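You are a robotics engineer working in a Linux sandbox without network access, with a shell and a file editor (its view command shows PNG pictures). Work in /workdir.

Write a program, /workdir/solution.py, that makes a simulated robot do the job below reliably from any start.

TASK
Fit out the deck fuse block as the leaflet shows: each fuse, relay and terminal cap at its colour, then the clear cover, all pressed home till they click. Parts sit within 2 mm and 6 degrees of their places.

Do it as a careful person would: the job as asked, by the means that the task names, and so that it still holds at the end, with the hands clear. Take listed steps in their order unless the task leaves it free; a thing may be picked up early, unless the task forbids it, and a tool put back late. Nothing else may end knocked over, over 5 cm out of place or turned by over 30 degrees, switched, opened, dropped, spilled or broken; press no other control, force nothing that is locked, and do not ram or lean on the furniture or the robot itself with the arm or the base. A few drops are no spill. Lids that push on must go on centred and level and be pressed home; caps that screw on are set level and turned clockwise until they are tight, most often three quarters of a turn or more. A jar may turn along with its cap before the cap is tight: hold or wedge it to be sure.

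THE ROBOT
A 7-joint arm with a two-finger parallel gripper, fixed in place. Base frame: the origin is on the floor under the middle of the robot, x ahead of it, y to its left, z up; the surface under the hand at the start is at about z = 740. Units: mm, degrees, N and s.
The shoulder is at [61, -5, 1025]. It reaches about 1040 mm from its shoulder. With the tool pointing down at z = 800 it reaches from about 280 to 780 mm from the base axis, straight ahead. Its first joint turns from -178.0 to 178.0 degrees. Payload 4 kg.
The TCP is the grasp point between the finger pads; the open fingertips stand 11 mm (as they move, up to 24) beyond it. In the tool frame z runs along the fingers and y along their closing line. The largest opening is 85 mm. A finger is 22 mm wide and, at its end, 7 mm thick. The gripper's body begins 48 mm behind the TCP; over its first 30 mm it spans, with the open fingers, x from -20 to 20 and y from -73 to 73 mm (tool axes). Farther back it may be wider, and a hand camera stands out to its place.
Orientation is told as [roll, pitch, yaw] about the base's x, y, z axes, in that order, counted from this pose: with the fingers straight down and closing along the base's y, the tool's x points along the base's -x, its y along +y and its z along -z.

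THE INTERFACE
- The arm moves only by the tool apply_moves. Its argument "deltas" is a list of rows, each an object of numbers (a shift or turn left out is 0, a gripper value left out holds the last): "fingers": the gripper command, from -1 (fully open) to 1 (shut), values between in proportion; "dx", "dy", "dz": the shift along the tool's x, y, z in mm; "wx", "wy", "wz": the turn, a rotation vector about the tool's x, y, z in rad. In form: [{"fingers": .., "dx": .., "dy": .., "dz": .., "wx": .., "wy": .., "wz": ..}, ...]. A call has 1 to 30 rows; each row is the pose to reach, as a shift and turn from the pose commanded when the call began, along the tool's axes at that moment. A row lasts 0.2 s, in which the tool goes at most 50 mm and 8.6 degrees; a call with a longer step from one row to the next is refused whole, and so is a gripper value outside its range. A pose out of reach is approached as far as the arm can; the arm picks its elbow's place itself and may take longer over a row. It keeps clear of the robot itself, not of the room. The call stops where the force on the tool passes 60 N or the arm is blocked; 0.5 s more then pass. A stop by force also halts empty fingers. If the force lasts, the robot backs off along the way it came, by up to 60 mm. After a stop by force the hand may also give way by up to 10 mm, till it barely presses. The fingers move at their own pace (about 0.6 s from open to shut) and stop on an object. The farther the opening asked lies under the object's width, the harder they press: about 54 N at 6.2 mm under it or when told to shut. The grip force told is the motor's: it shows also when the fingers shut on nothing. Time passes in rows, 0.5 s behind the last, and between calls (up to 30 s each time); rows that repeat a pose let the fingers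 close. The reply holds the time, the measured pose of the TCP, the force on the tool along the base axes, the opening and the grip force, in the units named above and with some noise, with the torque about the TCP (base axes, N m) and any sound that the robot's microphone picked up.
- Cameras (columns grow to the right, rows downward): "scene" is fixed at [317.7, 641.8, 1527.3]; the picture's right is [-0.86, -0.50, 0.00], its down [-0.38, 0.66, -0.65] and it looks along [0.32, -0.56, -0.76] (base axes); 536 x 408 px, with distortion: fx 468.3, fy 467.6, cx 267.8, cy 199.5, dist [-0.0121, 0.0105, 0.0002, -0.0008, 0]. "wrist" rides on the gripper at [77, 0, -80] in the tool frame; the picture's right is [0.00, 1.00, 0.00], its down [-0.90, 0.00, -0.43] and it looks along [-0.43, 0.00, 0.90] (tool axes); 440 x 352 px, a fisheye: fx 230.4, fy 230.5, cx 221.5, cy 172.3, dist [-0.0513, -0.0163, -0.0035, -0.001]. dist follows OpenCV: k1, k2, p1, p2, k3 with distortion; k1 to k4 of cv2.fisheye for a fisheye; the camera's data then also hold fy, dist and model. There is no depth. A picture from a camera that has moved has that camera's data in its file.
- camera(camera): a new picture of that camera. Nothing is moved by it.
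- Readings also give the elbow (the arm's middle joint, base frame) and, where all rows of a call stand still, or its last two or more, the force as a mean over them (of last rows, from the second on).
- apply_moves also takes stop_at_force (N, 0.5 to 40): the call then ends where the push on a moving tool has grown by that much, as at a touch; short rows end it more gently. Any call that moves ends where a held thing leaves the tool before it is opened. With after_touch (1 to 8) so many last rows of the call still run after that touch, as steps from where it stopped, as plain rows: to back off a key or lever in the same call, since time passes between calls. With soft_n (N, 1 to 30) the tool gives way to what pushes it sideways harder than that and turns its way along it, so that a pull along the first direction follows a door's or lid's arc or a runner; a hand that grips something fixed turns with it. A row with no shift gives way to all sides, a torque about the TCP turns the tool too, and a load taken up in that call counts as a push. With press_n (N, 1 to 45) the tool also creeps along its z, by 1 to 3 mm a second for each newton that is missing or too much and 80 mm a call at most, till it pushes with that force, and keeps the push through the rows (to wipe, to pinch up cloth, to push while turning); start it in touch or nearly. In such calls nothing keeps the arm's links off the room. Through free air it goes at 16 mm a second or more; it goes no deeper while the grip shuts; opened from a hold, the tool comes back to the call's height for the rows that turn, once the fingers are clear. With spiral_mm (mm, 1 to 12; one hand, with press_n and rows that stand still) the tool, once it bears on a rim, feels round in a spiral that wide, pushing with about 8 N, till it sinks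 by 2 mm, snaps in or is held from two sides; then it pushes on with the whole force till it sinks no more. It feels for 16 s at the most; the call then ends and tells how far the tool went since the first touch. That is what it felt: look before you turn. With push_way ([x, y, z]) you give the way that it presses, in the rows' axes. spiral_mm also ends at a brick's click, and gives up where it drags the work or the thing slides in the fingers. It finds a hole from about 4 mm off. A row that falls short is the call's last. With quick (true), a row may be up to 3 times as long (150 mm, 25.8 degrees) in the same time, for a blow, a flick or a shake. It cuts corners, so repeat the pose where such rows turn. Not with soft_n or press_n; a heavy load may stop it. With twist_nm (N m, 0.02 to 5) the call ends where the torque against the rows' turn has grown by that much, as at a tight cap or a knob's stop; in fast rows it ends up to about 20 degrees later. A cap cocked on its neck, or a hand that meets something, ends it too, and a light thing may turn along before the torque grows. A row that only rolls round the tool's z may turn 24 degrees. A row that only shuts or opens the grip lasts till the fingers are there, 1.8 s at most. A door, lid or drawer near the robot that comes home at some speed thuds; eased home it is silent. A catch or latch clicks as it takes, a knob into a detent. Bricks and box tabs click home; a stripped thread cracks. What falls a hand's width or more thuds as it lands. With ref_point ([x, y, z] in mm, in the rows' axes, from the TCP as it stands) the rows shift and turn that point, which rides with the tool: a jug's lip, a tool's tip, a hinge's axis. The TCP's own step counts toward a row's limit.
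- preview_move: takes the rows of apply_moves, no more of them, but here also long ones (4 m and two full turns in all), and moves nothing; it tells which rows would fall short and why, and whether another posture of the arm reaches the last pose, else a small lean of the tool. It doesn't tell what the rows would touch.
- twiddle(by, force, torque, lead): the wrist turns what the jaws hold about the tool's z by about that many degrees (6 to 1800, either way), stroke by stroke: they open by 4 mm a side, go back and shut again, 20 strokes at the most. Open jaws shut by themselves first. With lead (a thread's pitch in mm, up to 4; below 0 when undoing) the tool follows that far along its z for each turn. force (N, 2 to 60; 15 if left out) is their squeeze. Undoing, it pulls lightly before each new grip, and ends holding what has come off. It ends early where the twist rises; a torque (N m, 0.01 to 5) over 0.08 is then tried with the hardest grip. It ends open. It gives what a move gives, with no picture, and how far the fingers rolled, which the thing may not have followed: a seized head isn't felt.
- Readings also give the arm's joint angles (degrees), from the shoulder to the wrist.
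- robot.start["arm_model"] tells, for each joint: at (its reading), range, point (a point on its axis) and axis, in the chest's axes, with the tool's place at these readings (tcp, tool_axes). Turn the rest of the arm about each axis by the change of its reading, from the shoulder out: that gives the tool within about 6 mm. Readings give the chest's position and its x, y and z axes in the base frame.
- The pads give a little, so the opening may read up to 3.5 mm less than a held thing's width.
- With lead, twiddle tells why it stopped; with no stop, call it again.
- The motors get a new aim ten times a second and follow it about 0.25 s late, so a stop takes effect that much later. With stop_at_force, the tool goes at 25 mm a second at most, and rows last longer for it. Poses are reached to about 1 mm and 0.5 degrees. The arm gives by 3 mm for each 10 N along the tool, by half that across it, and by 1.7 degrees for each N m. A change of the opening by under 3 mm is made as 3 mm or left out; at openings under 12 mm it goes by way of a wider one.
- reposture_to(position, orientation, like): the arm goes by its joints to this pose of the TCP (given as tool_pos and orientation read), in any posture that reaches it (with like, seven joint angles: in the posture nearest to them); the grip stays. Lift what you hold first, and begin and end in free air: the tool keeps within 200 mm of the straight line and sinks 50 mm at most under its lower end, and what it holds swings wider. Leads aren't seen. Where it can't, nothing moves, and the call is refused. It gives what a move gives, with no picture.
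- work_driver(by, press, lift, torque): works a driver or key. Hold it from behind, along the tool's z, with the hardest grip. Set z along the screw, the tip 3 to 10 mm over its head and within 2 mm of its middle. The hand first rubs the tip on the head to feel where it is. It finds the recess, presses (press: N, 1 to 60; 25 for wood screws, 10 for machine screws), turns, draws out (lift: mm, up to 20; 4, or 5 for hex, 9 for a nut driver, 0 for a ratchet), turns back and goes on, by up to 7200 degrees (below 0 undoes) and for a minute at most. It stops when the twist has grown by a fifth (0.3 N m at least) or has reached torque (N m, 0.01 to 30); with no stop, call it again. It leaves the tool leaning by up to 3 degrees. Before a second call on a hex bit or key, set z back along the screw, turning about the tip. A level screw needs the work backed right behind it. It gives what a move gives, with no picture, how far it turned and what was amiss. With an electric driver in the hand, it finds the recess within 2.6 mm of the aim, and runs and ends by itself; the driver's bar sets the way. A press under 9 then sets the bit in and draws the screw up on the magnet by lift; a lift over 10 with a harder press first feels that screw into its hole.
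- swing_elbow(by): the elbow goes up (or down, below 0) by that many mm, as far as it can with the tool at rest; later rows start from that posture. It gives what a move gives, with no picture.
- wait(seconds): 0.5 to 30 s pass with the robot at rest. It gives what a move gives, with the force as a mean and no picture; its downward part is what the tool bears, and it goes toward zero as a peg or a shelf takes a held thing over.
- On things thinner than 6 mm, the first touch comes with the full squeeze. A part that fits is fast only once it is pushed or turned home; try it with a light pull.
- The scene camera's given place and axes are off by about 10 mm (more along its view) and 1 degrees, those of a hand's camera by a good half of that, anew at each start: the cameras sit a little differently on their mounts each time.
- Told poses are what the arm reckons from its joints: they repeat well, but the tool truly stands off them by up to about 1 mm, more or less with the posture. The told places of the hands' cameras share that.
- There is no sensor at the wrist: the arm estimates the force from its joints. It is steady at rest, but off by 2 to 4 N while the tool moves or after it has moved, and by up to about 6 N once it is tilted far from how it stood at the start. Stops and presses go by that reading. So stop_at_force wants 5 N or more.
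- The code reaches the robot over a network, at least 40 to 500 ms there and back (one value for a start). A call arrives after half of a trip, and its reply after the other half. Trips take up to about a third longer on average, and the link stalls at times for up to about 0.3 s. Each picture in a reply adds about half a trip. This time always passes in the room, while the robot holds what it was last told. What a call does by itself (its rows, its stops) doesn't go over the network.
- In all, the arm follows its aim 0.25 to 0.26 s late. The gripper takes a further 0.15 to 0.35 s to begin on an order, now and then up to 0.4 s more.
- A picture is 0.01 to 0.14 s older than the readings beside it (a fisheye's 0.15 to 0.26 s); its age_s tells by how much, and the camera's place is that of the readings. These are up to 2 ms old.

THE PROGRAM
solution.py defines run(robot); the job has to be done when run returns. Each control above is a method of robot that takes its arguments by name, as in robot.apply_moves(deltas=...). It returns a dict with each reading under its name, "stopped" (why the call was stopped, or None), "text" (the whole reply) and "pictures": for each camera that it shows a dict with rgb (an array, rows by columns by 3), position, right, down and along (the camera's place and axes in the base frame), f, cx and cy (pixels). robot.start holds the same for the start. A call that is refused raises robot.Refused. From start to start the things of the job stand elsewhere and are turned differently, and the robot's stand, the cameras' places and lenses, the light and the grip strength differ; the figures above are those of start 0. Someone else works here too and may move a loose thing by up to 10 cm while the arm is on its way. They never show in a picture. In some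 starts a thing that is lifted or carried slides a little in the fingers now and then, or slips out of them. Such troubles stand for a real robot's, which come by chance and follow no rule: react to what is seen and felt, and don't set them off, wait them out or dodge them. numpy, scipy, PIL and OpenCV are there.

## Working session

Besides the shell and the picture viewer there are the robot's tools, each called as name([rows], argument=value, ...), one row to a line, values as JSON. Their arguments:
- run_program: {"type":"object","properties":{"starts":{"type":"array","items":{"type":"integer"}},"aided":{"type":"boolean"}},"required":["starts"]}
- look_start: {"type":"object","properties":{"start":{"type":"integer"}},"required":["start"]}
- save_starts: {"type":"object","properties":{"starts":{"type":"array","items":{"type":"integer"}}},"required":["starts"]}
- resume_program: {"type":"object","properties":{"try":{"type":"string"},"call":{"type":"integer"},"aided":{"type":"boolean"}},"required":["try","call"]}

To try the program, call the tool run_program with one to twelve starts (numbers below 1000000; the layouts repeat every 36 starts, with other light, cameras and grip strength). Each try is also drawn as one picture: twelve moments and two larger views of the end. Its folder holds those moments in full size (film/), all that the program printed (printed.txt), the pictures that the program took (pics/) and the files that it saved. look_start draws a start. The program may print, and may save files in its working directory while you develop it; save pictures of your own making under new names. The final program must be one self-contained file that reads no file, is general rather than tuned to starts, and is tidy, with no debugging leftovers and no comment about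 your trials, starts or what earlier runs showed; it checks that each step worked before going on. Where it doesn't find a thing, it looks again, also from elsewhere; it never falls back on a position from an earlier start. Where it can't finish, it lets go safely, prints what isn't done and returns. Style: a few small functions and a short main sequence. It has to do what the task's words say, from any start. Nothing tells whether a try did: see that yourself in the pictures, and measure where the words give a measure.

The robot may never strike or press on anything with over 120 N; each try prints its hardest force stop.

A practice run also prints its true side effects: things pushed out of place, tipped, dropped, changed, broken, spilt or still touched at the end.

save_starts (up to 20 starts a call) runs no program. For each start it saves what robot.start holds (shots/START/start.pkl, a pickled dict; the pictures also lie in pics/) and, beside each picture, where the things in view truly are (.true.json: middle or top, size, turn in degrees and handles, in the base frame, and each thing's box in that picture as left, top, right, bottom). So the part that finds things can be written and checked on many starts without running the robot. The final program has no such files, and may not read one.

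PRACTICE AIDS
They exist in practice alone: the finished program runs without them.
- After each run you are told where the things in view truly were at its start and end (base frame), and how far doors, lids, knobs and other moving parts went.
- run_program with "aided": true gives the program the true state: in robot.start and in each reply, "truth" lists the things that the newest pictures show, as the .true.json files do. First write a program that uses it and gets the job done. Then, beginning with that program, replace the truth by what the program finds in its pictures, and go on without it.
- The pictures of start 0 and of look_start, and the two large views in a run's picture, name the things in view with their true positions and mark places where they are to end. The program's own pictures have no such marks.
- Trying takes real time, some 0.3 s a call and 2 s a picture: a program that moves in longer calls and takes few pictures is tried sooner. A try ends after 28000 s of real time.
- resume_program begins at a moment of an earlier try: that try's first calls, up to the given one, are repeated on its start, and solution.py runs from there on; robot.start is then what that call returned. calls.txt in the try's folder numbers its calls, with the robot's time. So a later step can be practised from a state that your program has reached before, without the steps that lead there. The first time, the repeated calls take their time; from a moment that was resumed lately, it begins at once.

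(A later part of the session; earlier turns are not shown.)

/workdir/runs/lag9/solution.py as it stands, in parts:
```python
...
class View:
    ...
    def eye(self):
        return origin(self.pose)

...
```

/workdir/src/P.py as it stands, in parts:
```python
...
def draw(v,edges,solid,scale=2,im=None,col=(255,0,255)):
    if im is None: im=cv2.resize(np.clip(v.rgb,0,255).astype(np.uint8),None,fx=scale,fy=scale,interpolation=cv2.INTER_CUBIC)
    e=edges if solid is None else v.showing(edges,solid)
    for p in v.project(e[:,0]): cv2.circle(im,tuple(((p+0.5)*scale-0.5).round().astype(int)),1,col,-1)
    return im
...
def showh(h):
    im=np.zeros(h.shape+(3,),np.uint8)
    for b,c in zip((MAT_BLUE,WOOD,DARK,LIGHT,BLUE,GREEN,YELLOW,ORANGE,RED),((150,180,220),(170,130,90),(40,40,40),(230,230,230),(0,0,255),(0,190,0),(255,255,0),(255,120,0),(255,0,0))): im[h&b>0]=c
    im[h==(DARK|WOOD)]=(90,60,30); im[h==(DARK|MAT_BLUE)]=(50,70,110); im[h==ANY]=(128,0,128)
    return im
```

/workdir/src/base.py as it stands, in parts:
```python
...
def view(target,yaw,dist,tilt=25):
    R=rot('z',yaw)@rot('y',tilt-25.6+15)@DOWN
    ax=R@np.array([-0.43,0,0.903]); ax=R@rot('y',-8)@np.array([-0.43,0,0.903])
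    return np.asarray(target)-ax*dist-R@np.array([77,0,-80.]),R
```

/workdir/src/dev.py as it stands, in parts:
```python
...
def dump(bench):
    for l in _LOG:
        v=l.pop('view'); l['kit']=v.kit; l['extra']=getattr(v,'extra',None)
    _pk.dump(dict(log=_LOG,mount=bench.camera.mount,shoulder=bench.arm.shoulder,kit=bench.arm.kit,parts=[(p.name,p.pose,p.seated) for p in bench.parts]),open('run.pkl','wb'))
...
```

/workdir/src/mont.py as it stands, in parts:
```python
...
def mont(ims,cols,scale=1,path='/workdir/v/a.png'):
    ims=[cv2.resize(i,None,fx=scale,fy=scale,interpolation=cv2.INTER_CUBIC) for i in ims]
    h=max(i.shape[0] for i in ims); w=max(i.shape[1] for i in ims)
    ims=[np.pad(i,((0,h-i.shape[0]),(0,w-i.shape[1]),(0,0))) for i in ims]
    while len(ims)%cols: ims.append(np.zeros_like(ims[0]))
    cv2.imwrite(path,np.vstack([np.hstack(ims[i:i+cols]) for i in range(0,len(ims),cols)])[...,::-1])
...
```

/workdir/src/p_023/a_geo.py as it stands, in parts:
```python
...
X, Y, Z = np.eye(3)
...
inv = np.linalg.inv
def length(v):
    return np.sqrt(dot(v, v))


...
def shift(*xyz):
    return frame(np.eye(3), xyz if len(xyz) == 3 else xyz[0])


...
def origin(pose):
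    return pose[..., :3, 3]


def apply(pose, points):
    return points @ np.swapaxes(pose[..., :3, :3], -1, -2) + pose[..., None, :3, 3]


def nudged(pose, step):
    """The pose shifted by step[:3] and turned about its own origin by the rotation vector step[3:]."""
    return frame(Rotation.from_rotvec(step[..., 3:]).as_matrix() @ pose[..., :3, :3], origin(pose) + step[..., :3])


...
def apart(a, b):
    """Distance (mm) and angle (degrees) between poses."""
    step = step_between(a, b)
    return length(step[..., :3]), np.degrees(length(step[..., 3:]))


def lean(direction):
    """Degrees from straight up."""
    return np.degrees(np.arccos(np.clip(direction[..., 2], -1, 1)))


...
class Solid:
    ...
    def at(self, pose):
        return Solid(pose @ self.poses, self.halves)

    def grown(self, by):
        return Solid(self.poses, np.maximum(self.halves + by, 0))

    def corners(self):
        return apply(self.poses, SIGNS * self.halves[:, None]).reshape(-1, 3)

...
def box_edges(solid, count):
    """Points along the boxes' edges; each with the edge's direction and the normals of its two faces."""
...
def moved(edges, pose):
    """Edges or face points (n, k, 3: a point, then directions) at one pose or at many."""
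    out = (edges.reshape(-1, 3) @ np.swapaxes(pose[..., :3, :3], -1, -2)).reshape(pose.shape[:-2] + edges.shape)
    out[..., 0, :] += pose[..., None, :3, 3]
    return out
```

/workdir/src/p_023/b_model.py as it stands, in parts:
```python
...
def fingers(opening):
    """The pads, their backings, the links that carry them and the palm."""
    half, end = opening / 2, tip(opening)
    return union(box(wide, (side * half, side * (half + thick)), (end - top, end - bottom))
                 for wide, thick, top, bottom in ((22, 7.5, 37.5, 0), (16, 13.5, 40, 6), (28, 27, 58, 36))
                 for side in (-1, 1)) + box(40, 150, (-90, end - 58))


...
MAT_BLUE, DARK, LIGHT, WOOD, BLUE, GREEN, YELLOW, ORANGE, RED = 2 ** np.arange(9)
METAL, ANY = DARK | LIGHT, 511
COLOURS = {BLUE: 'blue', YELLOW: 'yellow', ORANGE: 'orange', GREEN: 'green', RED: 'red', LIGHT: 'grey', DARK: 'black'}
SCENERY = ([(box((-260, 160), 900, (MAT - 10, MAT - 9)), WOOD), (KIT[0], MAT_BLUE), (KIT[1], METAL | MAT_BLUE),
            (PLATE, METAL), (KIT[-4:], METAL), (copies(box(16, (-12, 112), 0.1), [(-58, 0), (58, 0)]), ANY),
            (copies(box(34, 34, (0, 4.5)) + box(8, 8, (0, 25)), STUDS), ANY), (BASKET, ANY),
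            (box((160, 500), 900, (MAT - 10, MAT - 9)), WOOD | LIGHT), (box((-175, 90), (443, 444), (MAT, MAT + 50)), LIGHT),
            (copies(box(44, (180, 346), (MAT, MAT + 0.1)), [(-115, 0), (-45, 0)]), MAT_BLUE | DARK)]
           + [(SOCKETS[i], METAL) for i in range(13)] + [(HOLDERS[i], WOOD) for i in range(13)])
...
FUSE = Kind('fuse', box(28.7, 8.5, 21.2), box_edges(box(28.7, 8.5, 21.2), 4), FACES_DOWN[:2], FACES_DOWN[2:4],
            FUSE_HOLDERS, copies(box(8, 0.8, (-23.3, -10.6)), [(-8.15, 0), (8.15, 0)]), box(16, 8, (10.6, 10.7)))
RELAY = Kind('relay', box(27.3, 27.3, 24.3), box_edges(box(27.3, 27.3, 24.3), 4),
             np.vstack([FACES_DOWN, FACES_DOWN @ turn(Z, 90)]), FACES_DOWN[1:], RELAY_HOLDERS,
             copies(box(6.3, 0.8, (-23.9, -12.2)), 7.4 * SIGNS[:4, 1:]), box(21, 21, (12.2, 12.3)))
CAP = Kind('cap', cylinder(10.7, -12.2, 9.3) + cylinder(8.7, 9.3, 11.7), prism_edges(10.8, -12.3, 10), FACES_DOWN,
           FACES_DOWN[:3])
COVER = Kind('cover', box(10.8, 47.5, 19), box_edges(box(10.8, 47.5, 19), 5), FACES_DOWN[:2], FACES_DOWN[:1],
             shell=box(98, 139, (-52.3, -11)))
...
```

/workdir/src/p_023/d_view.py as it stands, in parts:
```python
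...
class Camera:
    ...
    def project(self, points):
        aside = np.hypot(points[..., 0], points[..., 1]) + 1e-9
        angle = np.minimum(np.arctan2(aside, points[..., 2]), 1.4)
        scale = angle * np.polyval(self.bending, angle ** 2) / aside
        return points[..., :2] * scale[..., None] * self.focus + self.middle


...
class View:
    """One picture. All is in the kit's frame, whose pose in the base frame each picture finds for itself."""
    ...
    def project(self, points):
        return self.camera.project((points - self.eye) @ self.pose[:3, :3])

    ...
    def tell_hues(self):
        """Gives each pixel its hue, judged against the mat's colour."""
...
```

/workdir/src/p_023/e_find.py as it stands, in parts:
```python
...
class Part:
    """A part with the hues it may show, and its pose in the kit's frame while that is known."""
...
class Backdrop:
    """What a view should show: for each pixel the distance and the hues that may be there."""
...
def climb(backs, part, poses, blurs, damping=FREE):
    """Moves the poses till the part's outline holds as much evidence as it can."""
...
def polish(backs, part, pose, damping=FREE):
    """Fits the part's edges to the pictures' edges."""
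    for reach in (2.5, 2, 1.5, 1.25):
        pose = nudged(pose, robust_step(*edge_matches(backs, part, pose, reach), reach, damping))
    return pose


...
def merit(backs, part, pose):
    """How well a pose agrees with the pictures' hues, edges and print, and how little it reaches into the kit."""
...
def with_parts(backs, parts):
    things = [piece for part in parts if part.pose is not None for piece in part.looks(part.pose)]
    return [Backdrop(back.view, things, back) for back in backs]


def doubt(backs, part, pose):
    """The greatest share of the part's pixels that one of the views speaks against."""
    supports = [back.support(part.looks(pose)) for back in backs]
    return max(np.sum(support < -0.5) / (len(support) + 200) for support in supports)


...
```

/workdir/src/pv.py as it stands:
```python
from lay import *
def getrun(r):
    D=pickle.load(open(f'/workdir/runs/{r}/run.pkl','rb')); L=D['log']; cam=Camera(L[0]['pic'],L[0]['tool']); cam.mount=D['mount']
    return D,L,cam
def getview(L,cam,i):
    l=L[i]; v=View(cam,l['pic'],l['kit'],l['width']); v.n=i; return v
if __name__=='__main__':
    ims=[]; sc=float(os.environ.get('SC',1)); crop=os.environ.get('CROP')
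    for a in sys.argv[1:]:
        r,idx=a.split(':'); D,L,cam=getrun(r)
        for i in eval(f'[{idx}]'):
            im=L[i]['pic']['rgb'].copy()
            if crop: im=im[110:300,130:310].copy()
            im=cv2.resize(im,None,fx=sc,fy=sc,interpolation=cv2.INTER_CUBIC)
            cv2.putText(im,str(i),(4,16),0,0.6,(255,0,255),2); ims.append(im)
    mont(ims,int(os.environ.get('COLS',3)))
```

```bash
cd /workdir/src; export OMP_NUM_THREADS=1; cat > ih.py <<'E'
from pv import *
KN={'fuse':FUSE,'relay':RELAY,'cap':CAP,'cover':COVER}
CN={v:k for k,v in COLOURS.items()}; CN['clear']=DARK
def mkpart(name,pose=None,seated=False):
    p=Part(KN[name.split()[-1]],CN[name.split()[0]]); p.pose=pose; p.seated=seated; return p
def mid(kind): c=kind.solid.corners(); return (c.max(0)+c.min(0))/2
def samples(runs):
    for r in runs:
        D,L,cam=getrun(r); rows=[]
        getview(L,cam,2).tell_hues()
        for i,l in enumerate(L):
            if l['extra'] and l['truth']:
                name,hold,stage=l['extra'][:3]; part=mkpart(name)
                p=apply(l['tool']@inv(hold),mid(part.kind)[None])[0]
                t=min(l['truth'],key=lambda t:length(np.array(t['centre'])-p)+50*(not t['name'].startswith(name.split()[0])))
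                rows.append((i,part,hold,stage,np.array(t['centre']),t['tilt'],p))
        m=np.median([o[4]-o[6] for o in rows],0)
        if r=='023_start45': m[2]=0
        for i,part,hold,stage,c,tilt,p in rows:
            l=L[i]; v=View(cam,l['pic'],l['kit'],l['width']+5); v.tell_hues(); v.n=i
            back=Backdrop(v,SCENERY+[(v.fingers.grown(2),ANY)])
            pose=v.tool@inv(hold)
            prev=L[i-1]['parts']
            others=[mkpart(*q) for q in l['parts'] if q[1] is not None]
            same=[o for o in others if o.name==part.name and not o.seated]
            if same:
                tl=inv(L[i-1]['kit'])@L[i-1]['tool']
                others.remove(min(same,key=lambda o:length(origin(o.pose)-origin(tl@shift(0,0,55)))))
            back,=with_parts([back],others)
            yield dict(r=r,i=i,part=part,pose=pose,stage=stage,back=back,true=apply(inv(v.kit),(c-m)[None])[0],tilt=tilt,width=l['width'])
RUNS='023_start50 023_start71 023_start45 023_start41 023_start55 023_start57 018_start1 018_start3 018_start12 018_start31 018_start5 018_start9'.split()
def crop(s,poses,text=''):
    v=s['back'].view; k=s['part'].kind; im=None
    for pose,col in zip(poses,((255,0,255),(0,255,0))):
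        e=moved(np.vstack([box_edges(k.body,10) if k is not CAP else k.edges]+([box_edges(k.pins,5)] if len(k.pins.poses) else [])),pose)
        im=draw(v,e,k.solid.grown(-0.3).at(pose),scale=3,im=im,col=col)
    c=(v.project(origin(v.tool)[None])[0]*3).astype(int)
    im=im[c[1]-190:c[1]+80,c[0]-135:c[0]+135].copy(); cv2.putText(im,f"{s['r'][-2:]}:{s['i']} {text}",(4,16),0,0.55,(255,0,255),2); return im
E
cat > t37.py <<'E'
from ih import *
def blade_edges(pins):
    rows=[]
    for pose,(w,_,h) in zip(pins.poses,pins.halves):
        for y in (Y,-Y):
            rows+=[[origin(pose)+(s*w,0,t*h),Z,s*X,y] for s in (-1,1) for t in (-0.6,0,0.6)]
            rows+=[[origin(pose)+(t*w,0,-h),X,-Z,y] for t in (-0.4,0.4)]
    return np.reshape(rows,(-1,4,3))
GRIPPED=np.diag([0.5,1e9,0.5,1e9,0.05,1e9])
def in_hand(back,part,pose):
    tool=back.view.tool
    axes=np.kron(np.eye(2),tool[:3,:3]); damping=axes@GRIPPED@axes.T
    steps=np.array([np.r_[tool[:3,:3]@(x,0,z),np.radians(a)*tool[:3,1]] for x,z in ((0,0),(0,4),(3,0),(-3,0)) for a in (0,-15,15)])
    poses=climb([back],part,nudged(pose,steps),(3,2,1),damping)
    poses=[pose]+[polish([back],part,p,damping) for p in (pose,*poses)]
    return poses
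out=[]
for s in samples(sys.argv[1:] or RUNS):
    part,back,pose=s['part'],s['back'],s['pose']; T=back.view.tool[:3,:3]
    t=time.time(); P=in_hand(back,part,pose); M=[merit([back],part,p) for p in P]
    pen=[8*apart(p,pose)[0]+1.5*apart(p,pose)[1] for p in P]
    b=int(np.argmax(np.subtract(M,pen)))
    e=lambda p:(apply(p,mid(part.kind)[None])[0]-s['true'])@T
    print(s['r'][-2:],s['i'],part.name,s['stage'],'w',s['width'],'e0',e(pose)[[0,2]].round(1),round(lean(pose[:3,2])-s['tilt']),'e1',e(P[1])[[0,2]].round(1),round(lean(P[1][:3,2])-s['tilt']),'eb',b,e(P[b])[[0,2]].round(1),round(lean(P[b][:3,2])-s['tilt']),'M',round(M[0]),round(M[1]),round(M[b]),'d',round(doubt([back],part,P[b]),2),round(time.time()-t,1))
E
python t37.py 023_start50 023_start57
```

```text
50 28 blue fuse 0 w 8.8 e0 [ 0.2 -0.3] -1 e1 [ 0.7 -0.7] 1 eb 1 [ 0.7 -0.7] 1 M 563 586 586 d 0.05 0.1
50 30 blue fuse 3 w 34.0 e0 [ 0.2 -0.3] 0 e1 [ 0.4 -0.5] 0 eb 6 [ 0.1 -0.1] 0 M 2518 2537 2539 d 0.01 0.1
50 36 blue fuse 1 w 29.2 e0 [-1.1 -0.2] 0 e1 [-1.8  1.2] 0 eb 11 [-1.2  2.1] 4 M 785 815 849 d 0.01 0.1
50 38 blue fuse 0 w 8.8 e0 [-0.7  0.2] 0 e1 [-0.4  0.3] 2 eb 1 [-0.4  0.3] 2 M 688 724 724 d 0.08 0.1
50 40 yellow fuse 2 w 29.2 e0 [-0.1  0.3] 0 e1 [-0.9  1.6] 0 eb 12 [-1.   1.8] -1 M 2533 2576 2591 d 0.02 0.1
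50 43 yellow fuse 1 w 29.2 e0 [-0.6  0.7] 0 e1 [-0.3  0.2] 0 eb 3 [1.3 2. ] 8 M 871 874 961 d 0.02 0.1
50 45 yellow fuse 0 w 29.2 e0 [ 0.2 -0.4] 0 e1 [-0.3  0.6] 1 eb 5 [-0.5  0.9] 1 M 1888 1918 1923 d 0.0 0.1
50 47 yellow fuse 3 w 34.0 e0 [ 0.2 -0.4] 0 e1 [ 1.  -0.3] 0 eb 12 [ 0.9 -0.2] 0 M 2456 2582 2582 d 0.01 0.1
50 53 yellow fuse 1 w 29.2 e0 [-0.5 -0.3] -1 e1 [ 0.4 -0.7] -1 eb 8 [1.9 0.7] 6 M 759 878 935 d 0.03 0.1
50 55 yellow fuse 0 w 29.2 e0 [0.3 0.2] 0 e1 [-1.2  2.2] 2 eb 1 [-1.2  2.2] 2 M 1843 1906 1906 d 0.01 0.1
50 58 orange fuse 0 w 29.2 e0 [2.3 0.2] -12 e1 [0.2 2.8] -9 eb 9 [-2.9  3.2] 4 M 597 801 1001 d 0.01 0.1
50 64 orange fuse 0 w 29.2 e0 [-1.6 -0.4] -1 e1 [-2.1  0.7] 0 eb 10 [-18.4   8.4] 31 M -697 -626 225 d 0.13 0.1
50 66 orange fuse 3 w 41.2 e0 [-0.2 -0. ] 0 e1 [0.3 0.2] 0 eb 9 [-0.   0.5] 0 M 2840 2872 2879 d 0.01 0.1
50 72 orange fuse 1 w 29.2 e0 [-0.1  0.1] -1 e1 [-1.1  1.6] -1 eb 9 [-0.3  3.9] 6 M 859 886 955 d 0.0 0.1
50 74 orange fuse 0 w 29.2 e0 [-1.6 -0.3] 0 e1 [-1.6  1.9] 2 eb 7 [-1.2  2.3] 5 M 1758 1926 1959 d 0.01 0.1
50 76 green fuse 0 w 8.8 e0 [-0.3  0.5] -1 e1 [-0.1  1.6] 1 eb 1 [-0.1  1.6] 1 M 663 763 763 d 0.01 0.1
50 78 green fuse 2 w 29.2 e0 [0.4 0.2] 0 e1 [0.1 0.9] -1 eb 0 [0.4 0.2] 0 M 2951 2928 2951 d 0.03 0.1
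50 81 green fuse 1 w 29.2 e0 [ 0.1 -0.6] -1 e1 [-0.2 -1. ] 1 eb 0 [ 0.1 -0.6] -1 M 1040 1002 1040 d 0.02 0.1
50 83 green fuse 0 w 29.2 e0 [-1.8 -2.4] 0 e1 [-0.8 -1.9] 2 eb 12 [-1.3  1.7] 1 M 1029 1269 1686 d 0.01 0.1
50 85 red fuse 0 w 29.2 e0 [-0.  -1.7] 0 e1 [-0.1 -0.3] 0 eb 1 [-0.1 -0.3] 0 M 1586 1767 1767 d 0.02 0.1
50 88 red fuse 0 w 29.2 e0 [ 1.5 -1.6] -5 e1 [ 0.8 -0.5] -5 eb 1 [ 0.8 -0.5] -5 M 736 783 783 d 0.04 0.1
50 90 grey relay 0 w 28.1 e0 [-0.2  0.2] -1 e1 [ 0.6 -0.7] 1 eb 1 [ 0.6 -0.7] 1 M 584 620 620 d 0.0 0.1
50 92 black relay 1 w 28.1 e0 [0.3 0. ] 0 e1 [ 2.1 -1.2] 0 eb 1 [ 2.1 -1.2] 0 M 165 253 253 d 0.01 0.1
50 94 black relay 0 w 28.1 e0 [-1.2 -0.9] -1 e1 [-1.2  0.7] 0 eb 12 [-3.8 -2.1] 17 M 1710 1821 1872 d 0.01 0.1
50 96 black relay 2 w 28.1 e0 [ 0.5 -1.2] 2 e1 [-0.3  0.8] 1 eb 1 [-0.3  0.8] 1 M 3824 3880 3880 d 0.03 0.1
50 104 black relay 2 w 28.1 e0 [-1.2  0.1] 0 e1 [-1.2  1.3] -2 eb 9 [-1.4  1.6] -3 M 3537 3675 3684 d 0.01 0.1
50 112 black relay 2 w 28.1 e0 [ 0.4 -1.1] 1 e1 [0.2 0.1] 1 eb 0 [ 0.4 -1.1] 1 M 1713 1718 1713 d 0.01 0.1
50 115 black relay 1 w 28.1 e0 [-1.2 -0.3] 0 e1 [-1.5  0.1] 0 eb 6 [-1.1 -0.3] 1 M 2798 2805 2818 d 0.0 0.1
50 117 black relay 0 w 28.1 e0 [ 0.4 -0.1] 0 e1 [ 0.7 -0.5] 2 eb 1 [ 0.7 -0.5] 2 M -52 12 12 d 0.01 0.1
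50 119 black cap 0 w 21.6 e0 [-0.4  0.1] 0 e1 [-0.2  0.6] 1 eb 0 [-0.4  0.1] 0 M -31 -26 -31 d 0.01 0.1
50 121 red cap 0 w 22.0 e0 [-1.5 -0. ] 0 e1 [-0.5 -0.1] 1 eb 13 [-0.3 -0.5] 1 M 1402 1438 1446 d 0.0 0.1
50 123 clear cover 0 w 50.0 e0 [-1.   0.1] 0 e1 [-0.4 -1.3] 4 eb 1 [-0.4 -1.3] 4 M 105 382 382 d 0.02 0.1
50 129 clear cover 0 w 12.1 e0 [-0.1  0.1] -3 e1 [ 0.7 -0.6] -2 eb 0 [-0.1  0.1] -3 M 173 180 173 d 0.01 0.1
50 135 clear cover 0 w 12.1 e0 [0.8 0.8] -1 e1 [0.1 1.2] 0 eb 1 [0.1 1.2] 0 M 1098 1114 1114 d 0.01 0.1
50 141 clear cover 0 w 12.1 e0 [-0.8 -1.1] -1 e1 [ 2.4 -3.3] 2 eb 1 [ 2.4 -3.3] 2 M 81 138 138 d 0.01 0.1
50 147 clear cover 0 w 12.1 e0 [-0.2  0.4] -1 e1 [ 3.  -1.4] 3 eb 1 [ 3.  -1.4] 3 M 210 254 254 d 0.01 0.1
50 153 clear cover 0 w 12.1 e0 [-0.1 -2.9] 0 e1 [ 1.9 -2.7] 2 eb 4 [ 5.8 -5.4] 14 M 1050 1095 1130 d 0.01 0.1
50 159 clear cover 0 w 50.0 e0 [-0.7 -0.2] -1 e1 [-1.4  0.1] 2 eb 13 [-2.8 -0.7] 5 M 1206 1289 1342 d 0.0 0.1
50 165 clear cover 0 w 12.1 e0 [-0.6  0.1] -1 e1 [ 2.6 -1.5] 3 eb 1 [ 2.6 -1.5] 3 M 207 280 280 d 0.0 0.1
50 171 clear cover 0 w 12.1 e0 [-0.5  0.6] -1 e1 [ 1.  -0.3] 1 eb 1 [ 1.  -0.3] 1 M 249 281 281 d 0.0 0.1
50 177 clear cover 0 w 12.1 e0 [ 0.1 -0.7] -1 e1 [ 1.  -1.5] 0 eb 1 [ 1.  -1.5] 0 M 1160 1171 1171 d 0.01 0.1
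57 28 blue fuse 2 w 29.2 e0 [-0.1 -1.2] 0 e1 [ 0.  -1.1] 2 eb 12 [ 0.1 -1. ] 0 M 1852 1842 1865 d 0.04 0.1
57 31 blue fuse 1 w 29.2 e0 [-1.5 -3.5] -1 e1 [-1.8 -3.3] -1 eb 10 [-6.2 10.9] 13 M -199 -196 266 d 0.01 0.1
57 33 blue fuse 0 w 8.8 e0 [0.4 0.5] 0 e1 [ 0.8 -0.3] 2 eb 4 [0.2 0.3] 2 M 636 654 654 d 0.04 0.1
57 35 blue fuse 2 w 29.2 e0 [ 0.3 -0.1] 0 e1 [ 0.4 -0.9] 0 eb 1 [ 0.4 -0.9] 0 M 1711 1752 1752 d 0.05 0.1
57 43 blue fuse 2 w 29.2 e0 [ 0.7 -0.5] -1 e1 [0.  0.2] -2 eb 13 [2.9 5.4] -29 M 491 523 676 d 0.08 0.1
57 46 blue fuse 1 w 29.2 e0 [-1.5 -1.4] 0 e1 [-1.  -0.3] 0 eb 9 [-51.6  76. ] 76 M -1044 -934 -111 d 0.15 0.1
57 48 blue fuse 0 w 8.8 e0 [ 1.1 -0.2] -1 e1 [-0.7  0.4] 1 eb 1 [-0.7  0.4] 1 M 468 559 559 d 0.05 0.1
57 50 yellow fuse 1 w 29.2 e0 [-0.5 -1.2] 0 e1 [ 0.  -0.9] 0 eb 1 [ 0.  -0.9] 0 M 408 428 428 d 0.09 0.1
57 52 yellow fuse 0 w 29.2 e0 [ 0.6 -0.7] 0 e1 [-0.  -0.9] 0 eb 1 [-0.  -0.9] 0 M 1172 1297 1297 d 0.04 0.1
57 54 yellow fuse 3 w 34.0 e0 [ 0.5 -0.3] 0 e1 [-0.2  0.8] 0 eb 0 [ 0.5 -0.3] 0 M 2032 2019 2032 d 0.03 0.1
57 60 yellow fuse 1 w 29.2 e0 [ 0.3 -0.7] 0 e1 [ 0.6 -1.6] 0 eb 1 [ 0.6 -1.6] 0 M -127 -106 -106 d 0.05 0.1
57 62 yellow fuse 0 w 29.2 e0 [ 0.1 -0.1] 0 e1 [-2.   1.4] 0 eb 1 [-2.   1.4] 0 M 1357 1494 1494 d 0.01 0.1
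57 64 orange fuse 0 w 29.2 e0 [ 0.4 -0.4] 0 e1 [-0.3  0.2] 1 eb 0 [ 0.4 -0.4] 0 M 1535 1526 1535 d 0.03 0.1
57 66 orange fuse 0 w 29.2 e0 [-0.4  0.2] -1 e1 [-1.9  1.4] -1 eb 1 [-1.9  1.4] -1 M 766 868 868 d 0.02 0.1
57 68 green fuse 0 w 8.8 e0 [0.5 0.6] -1 e1 [-1.1  1.3] 0 eb 1 [-1.1  1.3] 0 M 675 716 716 d 0.01 0.1
57 70 green fuse 2 w 29.2 e0 [0.6 0.4] 0 e1 [-0.7 -0. ] 3 eb 10 [-0.  -0.7] -2 M 2040 2246 2255 d 0.01 0.1
57 73 green fuse 1 w 29.2 e0 [ 0.4 -0.9] 0 e1 [-0.8 -1.1] 3 eb 8 [2.7 1.4] 14 M 560 505 863 d 0.04 0.1
57 75 green fuse 0 w 29.2 e0 [-0.7 -1.1] -1 e1 [ 0.2 -1.7] 1 eb 9 [-4.   4.7] 2 M 1452 1475 1526 d 0.02 0.1
57 77 red fuse 0 w 29.2 e0 [ 0.9 -0.1] 0 e1 [ 1.1 -1.3] 1 eb 1 [ 1.1 -1.3] 1 M 1543 1556 1556 d 0.03 0.1
57 79 red fuse 3 w 34.0 e0 [-0.1  0. ] 0 e1 [ 0.1 -1. ] 0 eb 1 [ 0.1 -1. ] 0 M 2168 2267 2267 d 0.01 0.1
57 85 red fuse 1 w 29.2 e0 [ 0.2 -0.6] 0 e1 [-0.3 -1.1] 0 eb 0 [ 0.2 -0.6] 0 M 906 905 906 d 0.0 0.1
57 87 red fuse 0 w 29.2 e0 [ 0.8 -4.3] 0 e1 [ 0.1 -1.2] 1 eb 1 [ 0.1 -1.2] 1 M 1122 1281 1281 d 0.02 0.1
57 89 grey relay 0 w 27.9 e0 [1. 0.] -1 e1 [ 0.  -0.7] 1 eb 1 [ 0.  -0.7] 1 M 1037 1097 1097 d 0.01 0.1
57 91 black relay 0 w 27.9 e0 [0.1 0.1] 0 e1 [ 1.3 -1.5] 3 eb 3 [-0.7 -0.8] 9 M 2849 2862 2886 d 0.01 0.1
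57 93 black relay 2 w 27.9 e0 [-0.4 -0.2] 0 e1 [-1.   0.2] 0 eb 13 [-1.3  0.4] 1 M 2789 2832 2842 d 0.03 0.1
57 96 black relay 1 w 27.9 e0 [ 0.1 -0.3] 0 e1 [-1.5  0.7] 1 eb 6 [ 3.4 -5.2] 5 M 2358 2487 2548 d 0.01 0.1
57 98 black relay 0 w 27.9 e0 [0.5 0.4] 0 e1 [ 0.9 -0.7] 1 eb 1 [ 0.9 -0.7] 1 M -69 -36 -36 d 0.01 0.1
57 100 black cap 0 w 21.6 e0 [-0.2  0.3] 0 e1 [-0.7 -0.2] 0 eb 1 [-0.7 -0.2] 0 M -27 2 2 d 0.01 0.1
57 102 red cap 0 w 21.6 e0 [0.6 0.4] 0 e1 [ 0.2 -0.2] 2 eb 2 [ 0.3 -0.6] 3 M 1711 1808 1816 d 0.01 0.1
57 104 clear cover 0 w 50.0 e0 [-0.2 -0.3] 0 e1 [ 0.4 -2.4] 2 eb 1 [ 0.4 -2.4] 2 M 333 407 407 d 0.03 0.1
```

```bash
cd /workdir/src; export OMP_NUM_THREADS=1; cat > t38.py <<'E'
from ih import *
S=list(samples(RUNS))
for s in S: s['back'].view.camera.rays=s['back'].view.camera.rays
pickle.dump(len(S),open('/tmp/n.pkl','wb'))
want=[('57',31),('57',43),('57',46),('57',60),('57',73),('57',75),('50',43),('50',53),('50',72),('50',55),('50',94),('57',96)]
ims=[];hs=[]
for r,i in want:
    s=[s for s in S if s['r'].endswith(r) and s['i']==i][0]
    v=s['back'].view; ims.append(crop(s,[s['pose']]))
    keep=v.rgb; v.rgb=showh(v.hues).astype(np.float32); hs.append(crop(s,[s['pose']])); v.rgb=keep
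mont(ims[:6]+hs[:6]+ims[6:]+hs[6:],6)
print(len(S))
E
time python t38.py
```

```text
330
real	0m35.197s
user	0m33.295s
sys	0m1.739s
```

View /workdir/v/a.png

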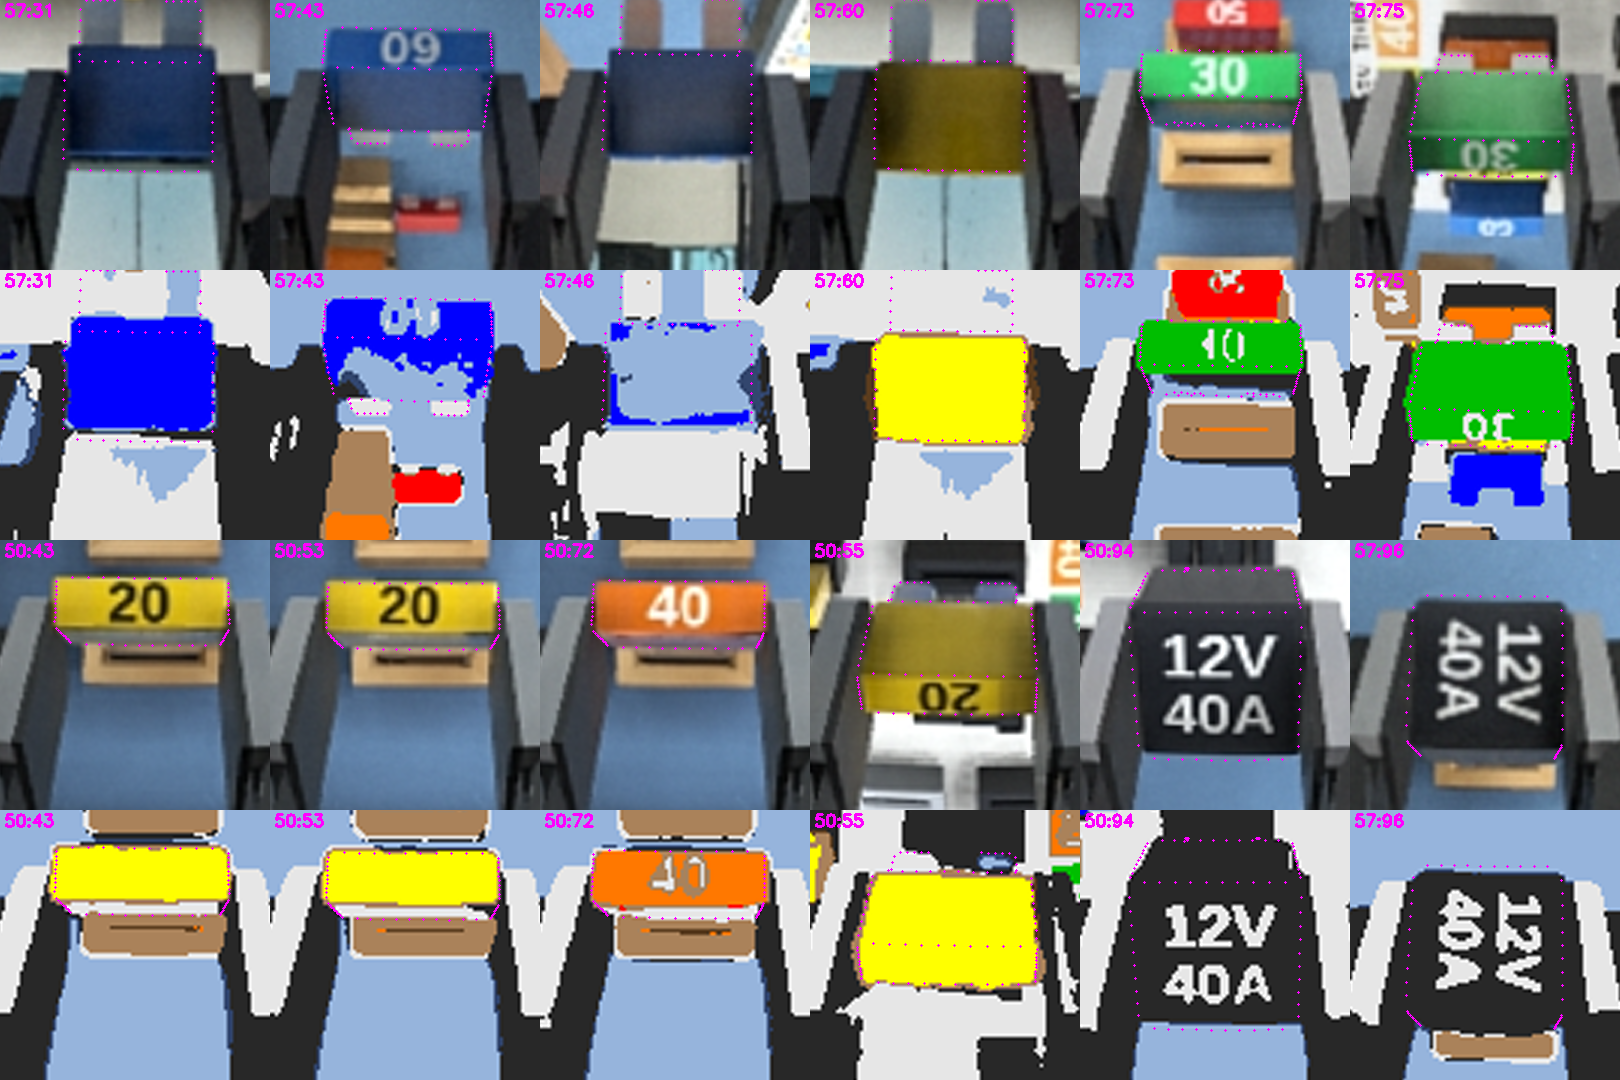

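```bash
cd /workdir/src; export OMP_NUM_THREADS=1; cat > t39.py <<'E'
from ih import *
for r in RUNS:
  D,L,cam=getrun(r)
  for s in samples([r]):
    part,back,pose=s['part'],s['back'],s['pose']; T=back.view.tool[:3,:3]
    d=(s['true']-apply(pose,mid(part.kind)[None])[0])@T
    dt=s['tilt']-lean(pose[:3,2])
    if (length(d)>2 or abs(dt)>3) and not (r.endswith('45') and s['i']>45):
        T0=L[s['i']-1]['tool'][:3,:3]
        print(r[-2:],s['i'],part.name,s['stage'],s['width'],'slide',d.round(1),'tilt',round(dt),'g pick',(-Z@T0).round(2),'g put',(-Z@T).round(2),'part z',(pose[:3,2]@T).round(2))
E
python t39.py
```

```text
50 58 orange fuse 0 29.2 slide [-2.3 -0.6 -0.2] tilt 12 g pick [-0.07  0.01  1.  ] g put [-0.  0.  1.] part z [ 0. -0. -1.]
50 83 green fuse 0 29.2 slide [ 1.8 -0.4  2.4] tilt 0 g pick [-0.13  0.    0.99] g put [-0.13 -0.    0.99] part z [ 0.13  0.   -0.99]
50 88 red fuse 0 29.2 slide [-1.5 -0.2  1.6] tilt 5 g pick [0.22 0.01 0.98] g put [-0.5   0.01  0.86] part z [ 0.5  -0.   -0.86]
50 153 clear cover 0 12.1 slide [ 0.1 -1.3  2.9] tilt 0 g pick [ 0.06 -0.01  1.  ] g put [-0.  0.  1.] part z [ 0. -0. -1.]
71 55 orange fuse 0 30.3 slide [2.5 0.4 0.7] tilt 8 g pick [ 0.23 -0.2   0.95] g put [-0.12  0.    0.99] part z [ 0.13  0.   -0.99]
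71 56 orange fuse 1 30.0 slide [ 0.8  0.8 -0.1] tilt 17 g pick [-0.12  0.    0.99] g put [-0.13 -0.    0.99] part z [ 0.13  0.   -0.99]
71 67 orange fuse 0 29.2 slide [0.1 0.  7.3] tilt 0 g pick [ 0. -0.  1.] g put [ 0. -0.  1.] part z [-0.  0. -1.]
71 77 green fuse 0 29.6 slide [-2.1  0.8  3.2] tilt 4 g pick [ 0.47 -0.    0.88] g put [-0.26 -0.    0.97] part z [ 0.26  0.   -0.97]
45 37 yellow fuse 0 29.1 slide [ 0.4 -0.5  2.4] tilt 1 g pick [-0.01  0.01  1.  ] g put [ 0.01 -0.    1.  ] part z [-0.  0. -1.]
45 42 yellow fuse 1 29.1 slide [ 1.6 -0.1  4.4] tilt 5 g pick [0.71 0.   0.71] g put [-0.71  0.    0.71] part z [ 0.71 -0.   -0.71]
41 35 blue fuse 0 8.8 slide [-1.9 -0.5 -1.3] tilt 0 g pick [-0.01  0.    1.  ] g put [-0.   -0.01  1.  ] part z [ 0.  0. -1.]
41 45 yellow fuse 3 33.9 slide [-0.9 -0.2 -0.4] tilt -4 g pick [ 0.01 -0.01  1.  ] g put [ 0.01 -0.    1.  ] part z [-0.   -1.    0.07]
41 72 red fuse 1 29.1 slide [-0.7 -0.2  3.7] tilt 1 g pick [ 0.71 -0.    0.71] g put [-0.71  0.    0.71] part z [ 0.71 -0.   -0.71]
55 39 yellow fuse 0 29.2 slide [0.9 1.1 2.3] tilt 2 g pick [ 0.28 -0.02  0.96] g put [-0.38  0.    0.93] part z [ 0.38 -0.   -0.93]
55 82 clear cover 0 12.0 slide [-0.6 -1.2  4.9] tilt 0 g pick [-0.13 -0.    0.99] g put [-0.13  0.    0.99] part z [ 0.13 -0.01 -0.99]
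57 31 blue fuse 1 29.2 slide [1.5 0.6 3.5] tilt 1 g pick [-0.61  0.    0.79] g put [ 0.79 -0.    0.61] part z [-0.79  0.   -0.61]
57 46 blue fuse 1 29.2 slide [1.5 0.6 1.4] tilt 0 g pick [-0.71 -0.    0.71] g put [ 0.71 -0.    0.71] part z [-0.71  0.   -0.71]
57 87 red fuse 0 29.2 slide [-0.8  0.3  4.3] tilt 0 g pick [0. 0. 1.] g put [ 0. -0.  1.] part z [-0.  0. -1.]
t3 73 black relay 0 27.9 slide [-0.5 -0.  -2. ] tilt 1 g pick [-0.01  0.    1.  ] g put [0. 0. 1.] part z [-0.   -0.01 -1.  ]
12 44 yellow fuse 1 29.2 slide [-1.9 -1.1  1.5] tilt 1 g pick [0.71 0.   0.71] g put [-0.71 -0.    0.71] part z [ 0.71  0.   -0.71]
12 50 orange fuse 0 29.2 slide [-0.5 -0.5  2.3] tilt 1 g pick [-0.02  0.02  1.  ] g put [ 0.   -0.01  1.  ] part z [-0.  0. -1.]
31 55 green fuse 0 29.1 slide [-0.5  0.2  2.7] tilt 0 g pick [-0.    0.01  1.  ] g put [0. 0. 1.] part z [ 0. -0. -1.]
t5 88 black relay 0 28.4 slide [-0.8 -0.8  0.8] tilt 4 g pick [ 0.   -0.01  1.  ] g put [-0. -0.  1.] part z [ 0. -0. -1.]
t5 89 black relay 3 28.1 slide [-0.7 -0.6 -0. ] tilt 3 g pick [-0. -0.  1.] g put [-0.01  0.01  1.  ] part z [ 0. -0. -1.]
t5 105 black relay 3 28.1 slide [ -2.8   0.1 -10.4] tilt 1 g pick [0.   0.01 1.  ] g put [-0.01  0.01  1.  ] part z [-0.   -0.01 -1.  ]
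t5 112 black relay 2 28.1 slide [-0.8  0.9  2.4] tilt -12 g pick [0.08 0.01 1.  ] g put [-0.13 -0.    0.99] part z [ 0.99 -0.    0.13]
t5 132 black relay 3 28.1 slide [ -2.7  -0.7 -15.9] tilt 3 g pick [ 0. -0.  1.] g put [-0.01  0.01  1.  ] part z [-0.  0. -1.]
t5 146 black relay 3 28.1 slide [ -2.2  -0.4 -10.3] tilt 0 g pick [0.01 0.01 1.  ] g put [-0.02 -0.01  1.  ] part z [-0. -0. -1.]
t5 153 black relay 3 28.1 slide [-0.5  1.1 -2.5] tilt 1 g pick [-0. -0.  1.] g put [-0.02 -0.01  1.  ] part z [-0.  0. -1.]
t5 160 black relay 3 28.1 slide [-1.7 -0.9 -9.4] tilt 0 g pick [-0.  0.  1.] g put [-0.01 -0.01  1.  ] part z [ 0.  0. -1.]
t5 167 black relay 3 28.1 slide [-1.   0.2 -3.5] tilt 0 g pick [ 0. -0.  1.] g put [-0.02  0.    1.  ] part z [-0.  0. -1.]
t5 174 black relay 3 28.1 slide [ -2.1   0.2 -12.4] tilt 3 g pick [0.01 0.01 1.  ] g put [-0.02  0.    1.  ] part z [ 0. -0. -1.]
t5 181 black relay 3 28.1 slide [-0.9 -0.9 -2.8] tilt 0 g pick [-0.   -0.01  1.  ] g put [-0.01  0.    1.  ] part z [ 0.  0. -1.]
t9 57 green fuse 2 30.2 slide [-2.2 -0.4  2.1] tilt -13 g pick [ 0.19 -0.5   0.84] g put [0.38 0.   0.92] part z [ 0.92  0.01 -0.39]
t9 71 red fuse 0 29.2 slide [-2.  -0.5  0. ] tilt 1 g pick [-0.01  0.    1.  ] g put [-0. -0.  1.] part z [ 0. -0. -1.]
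```

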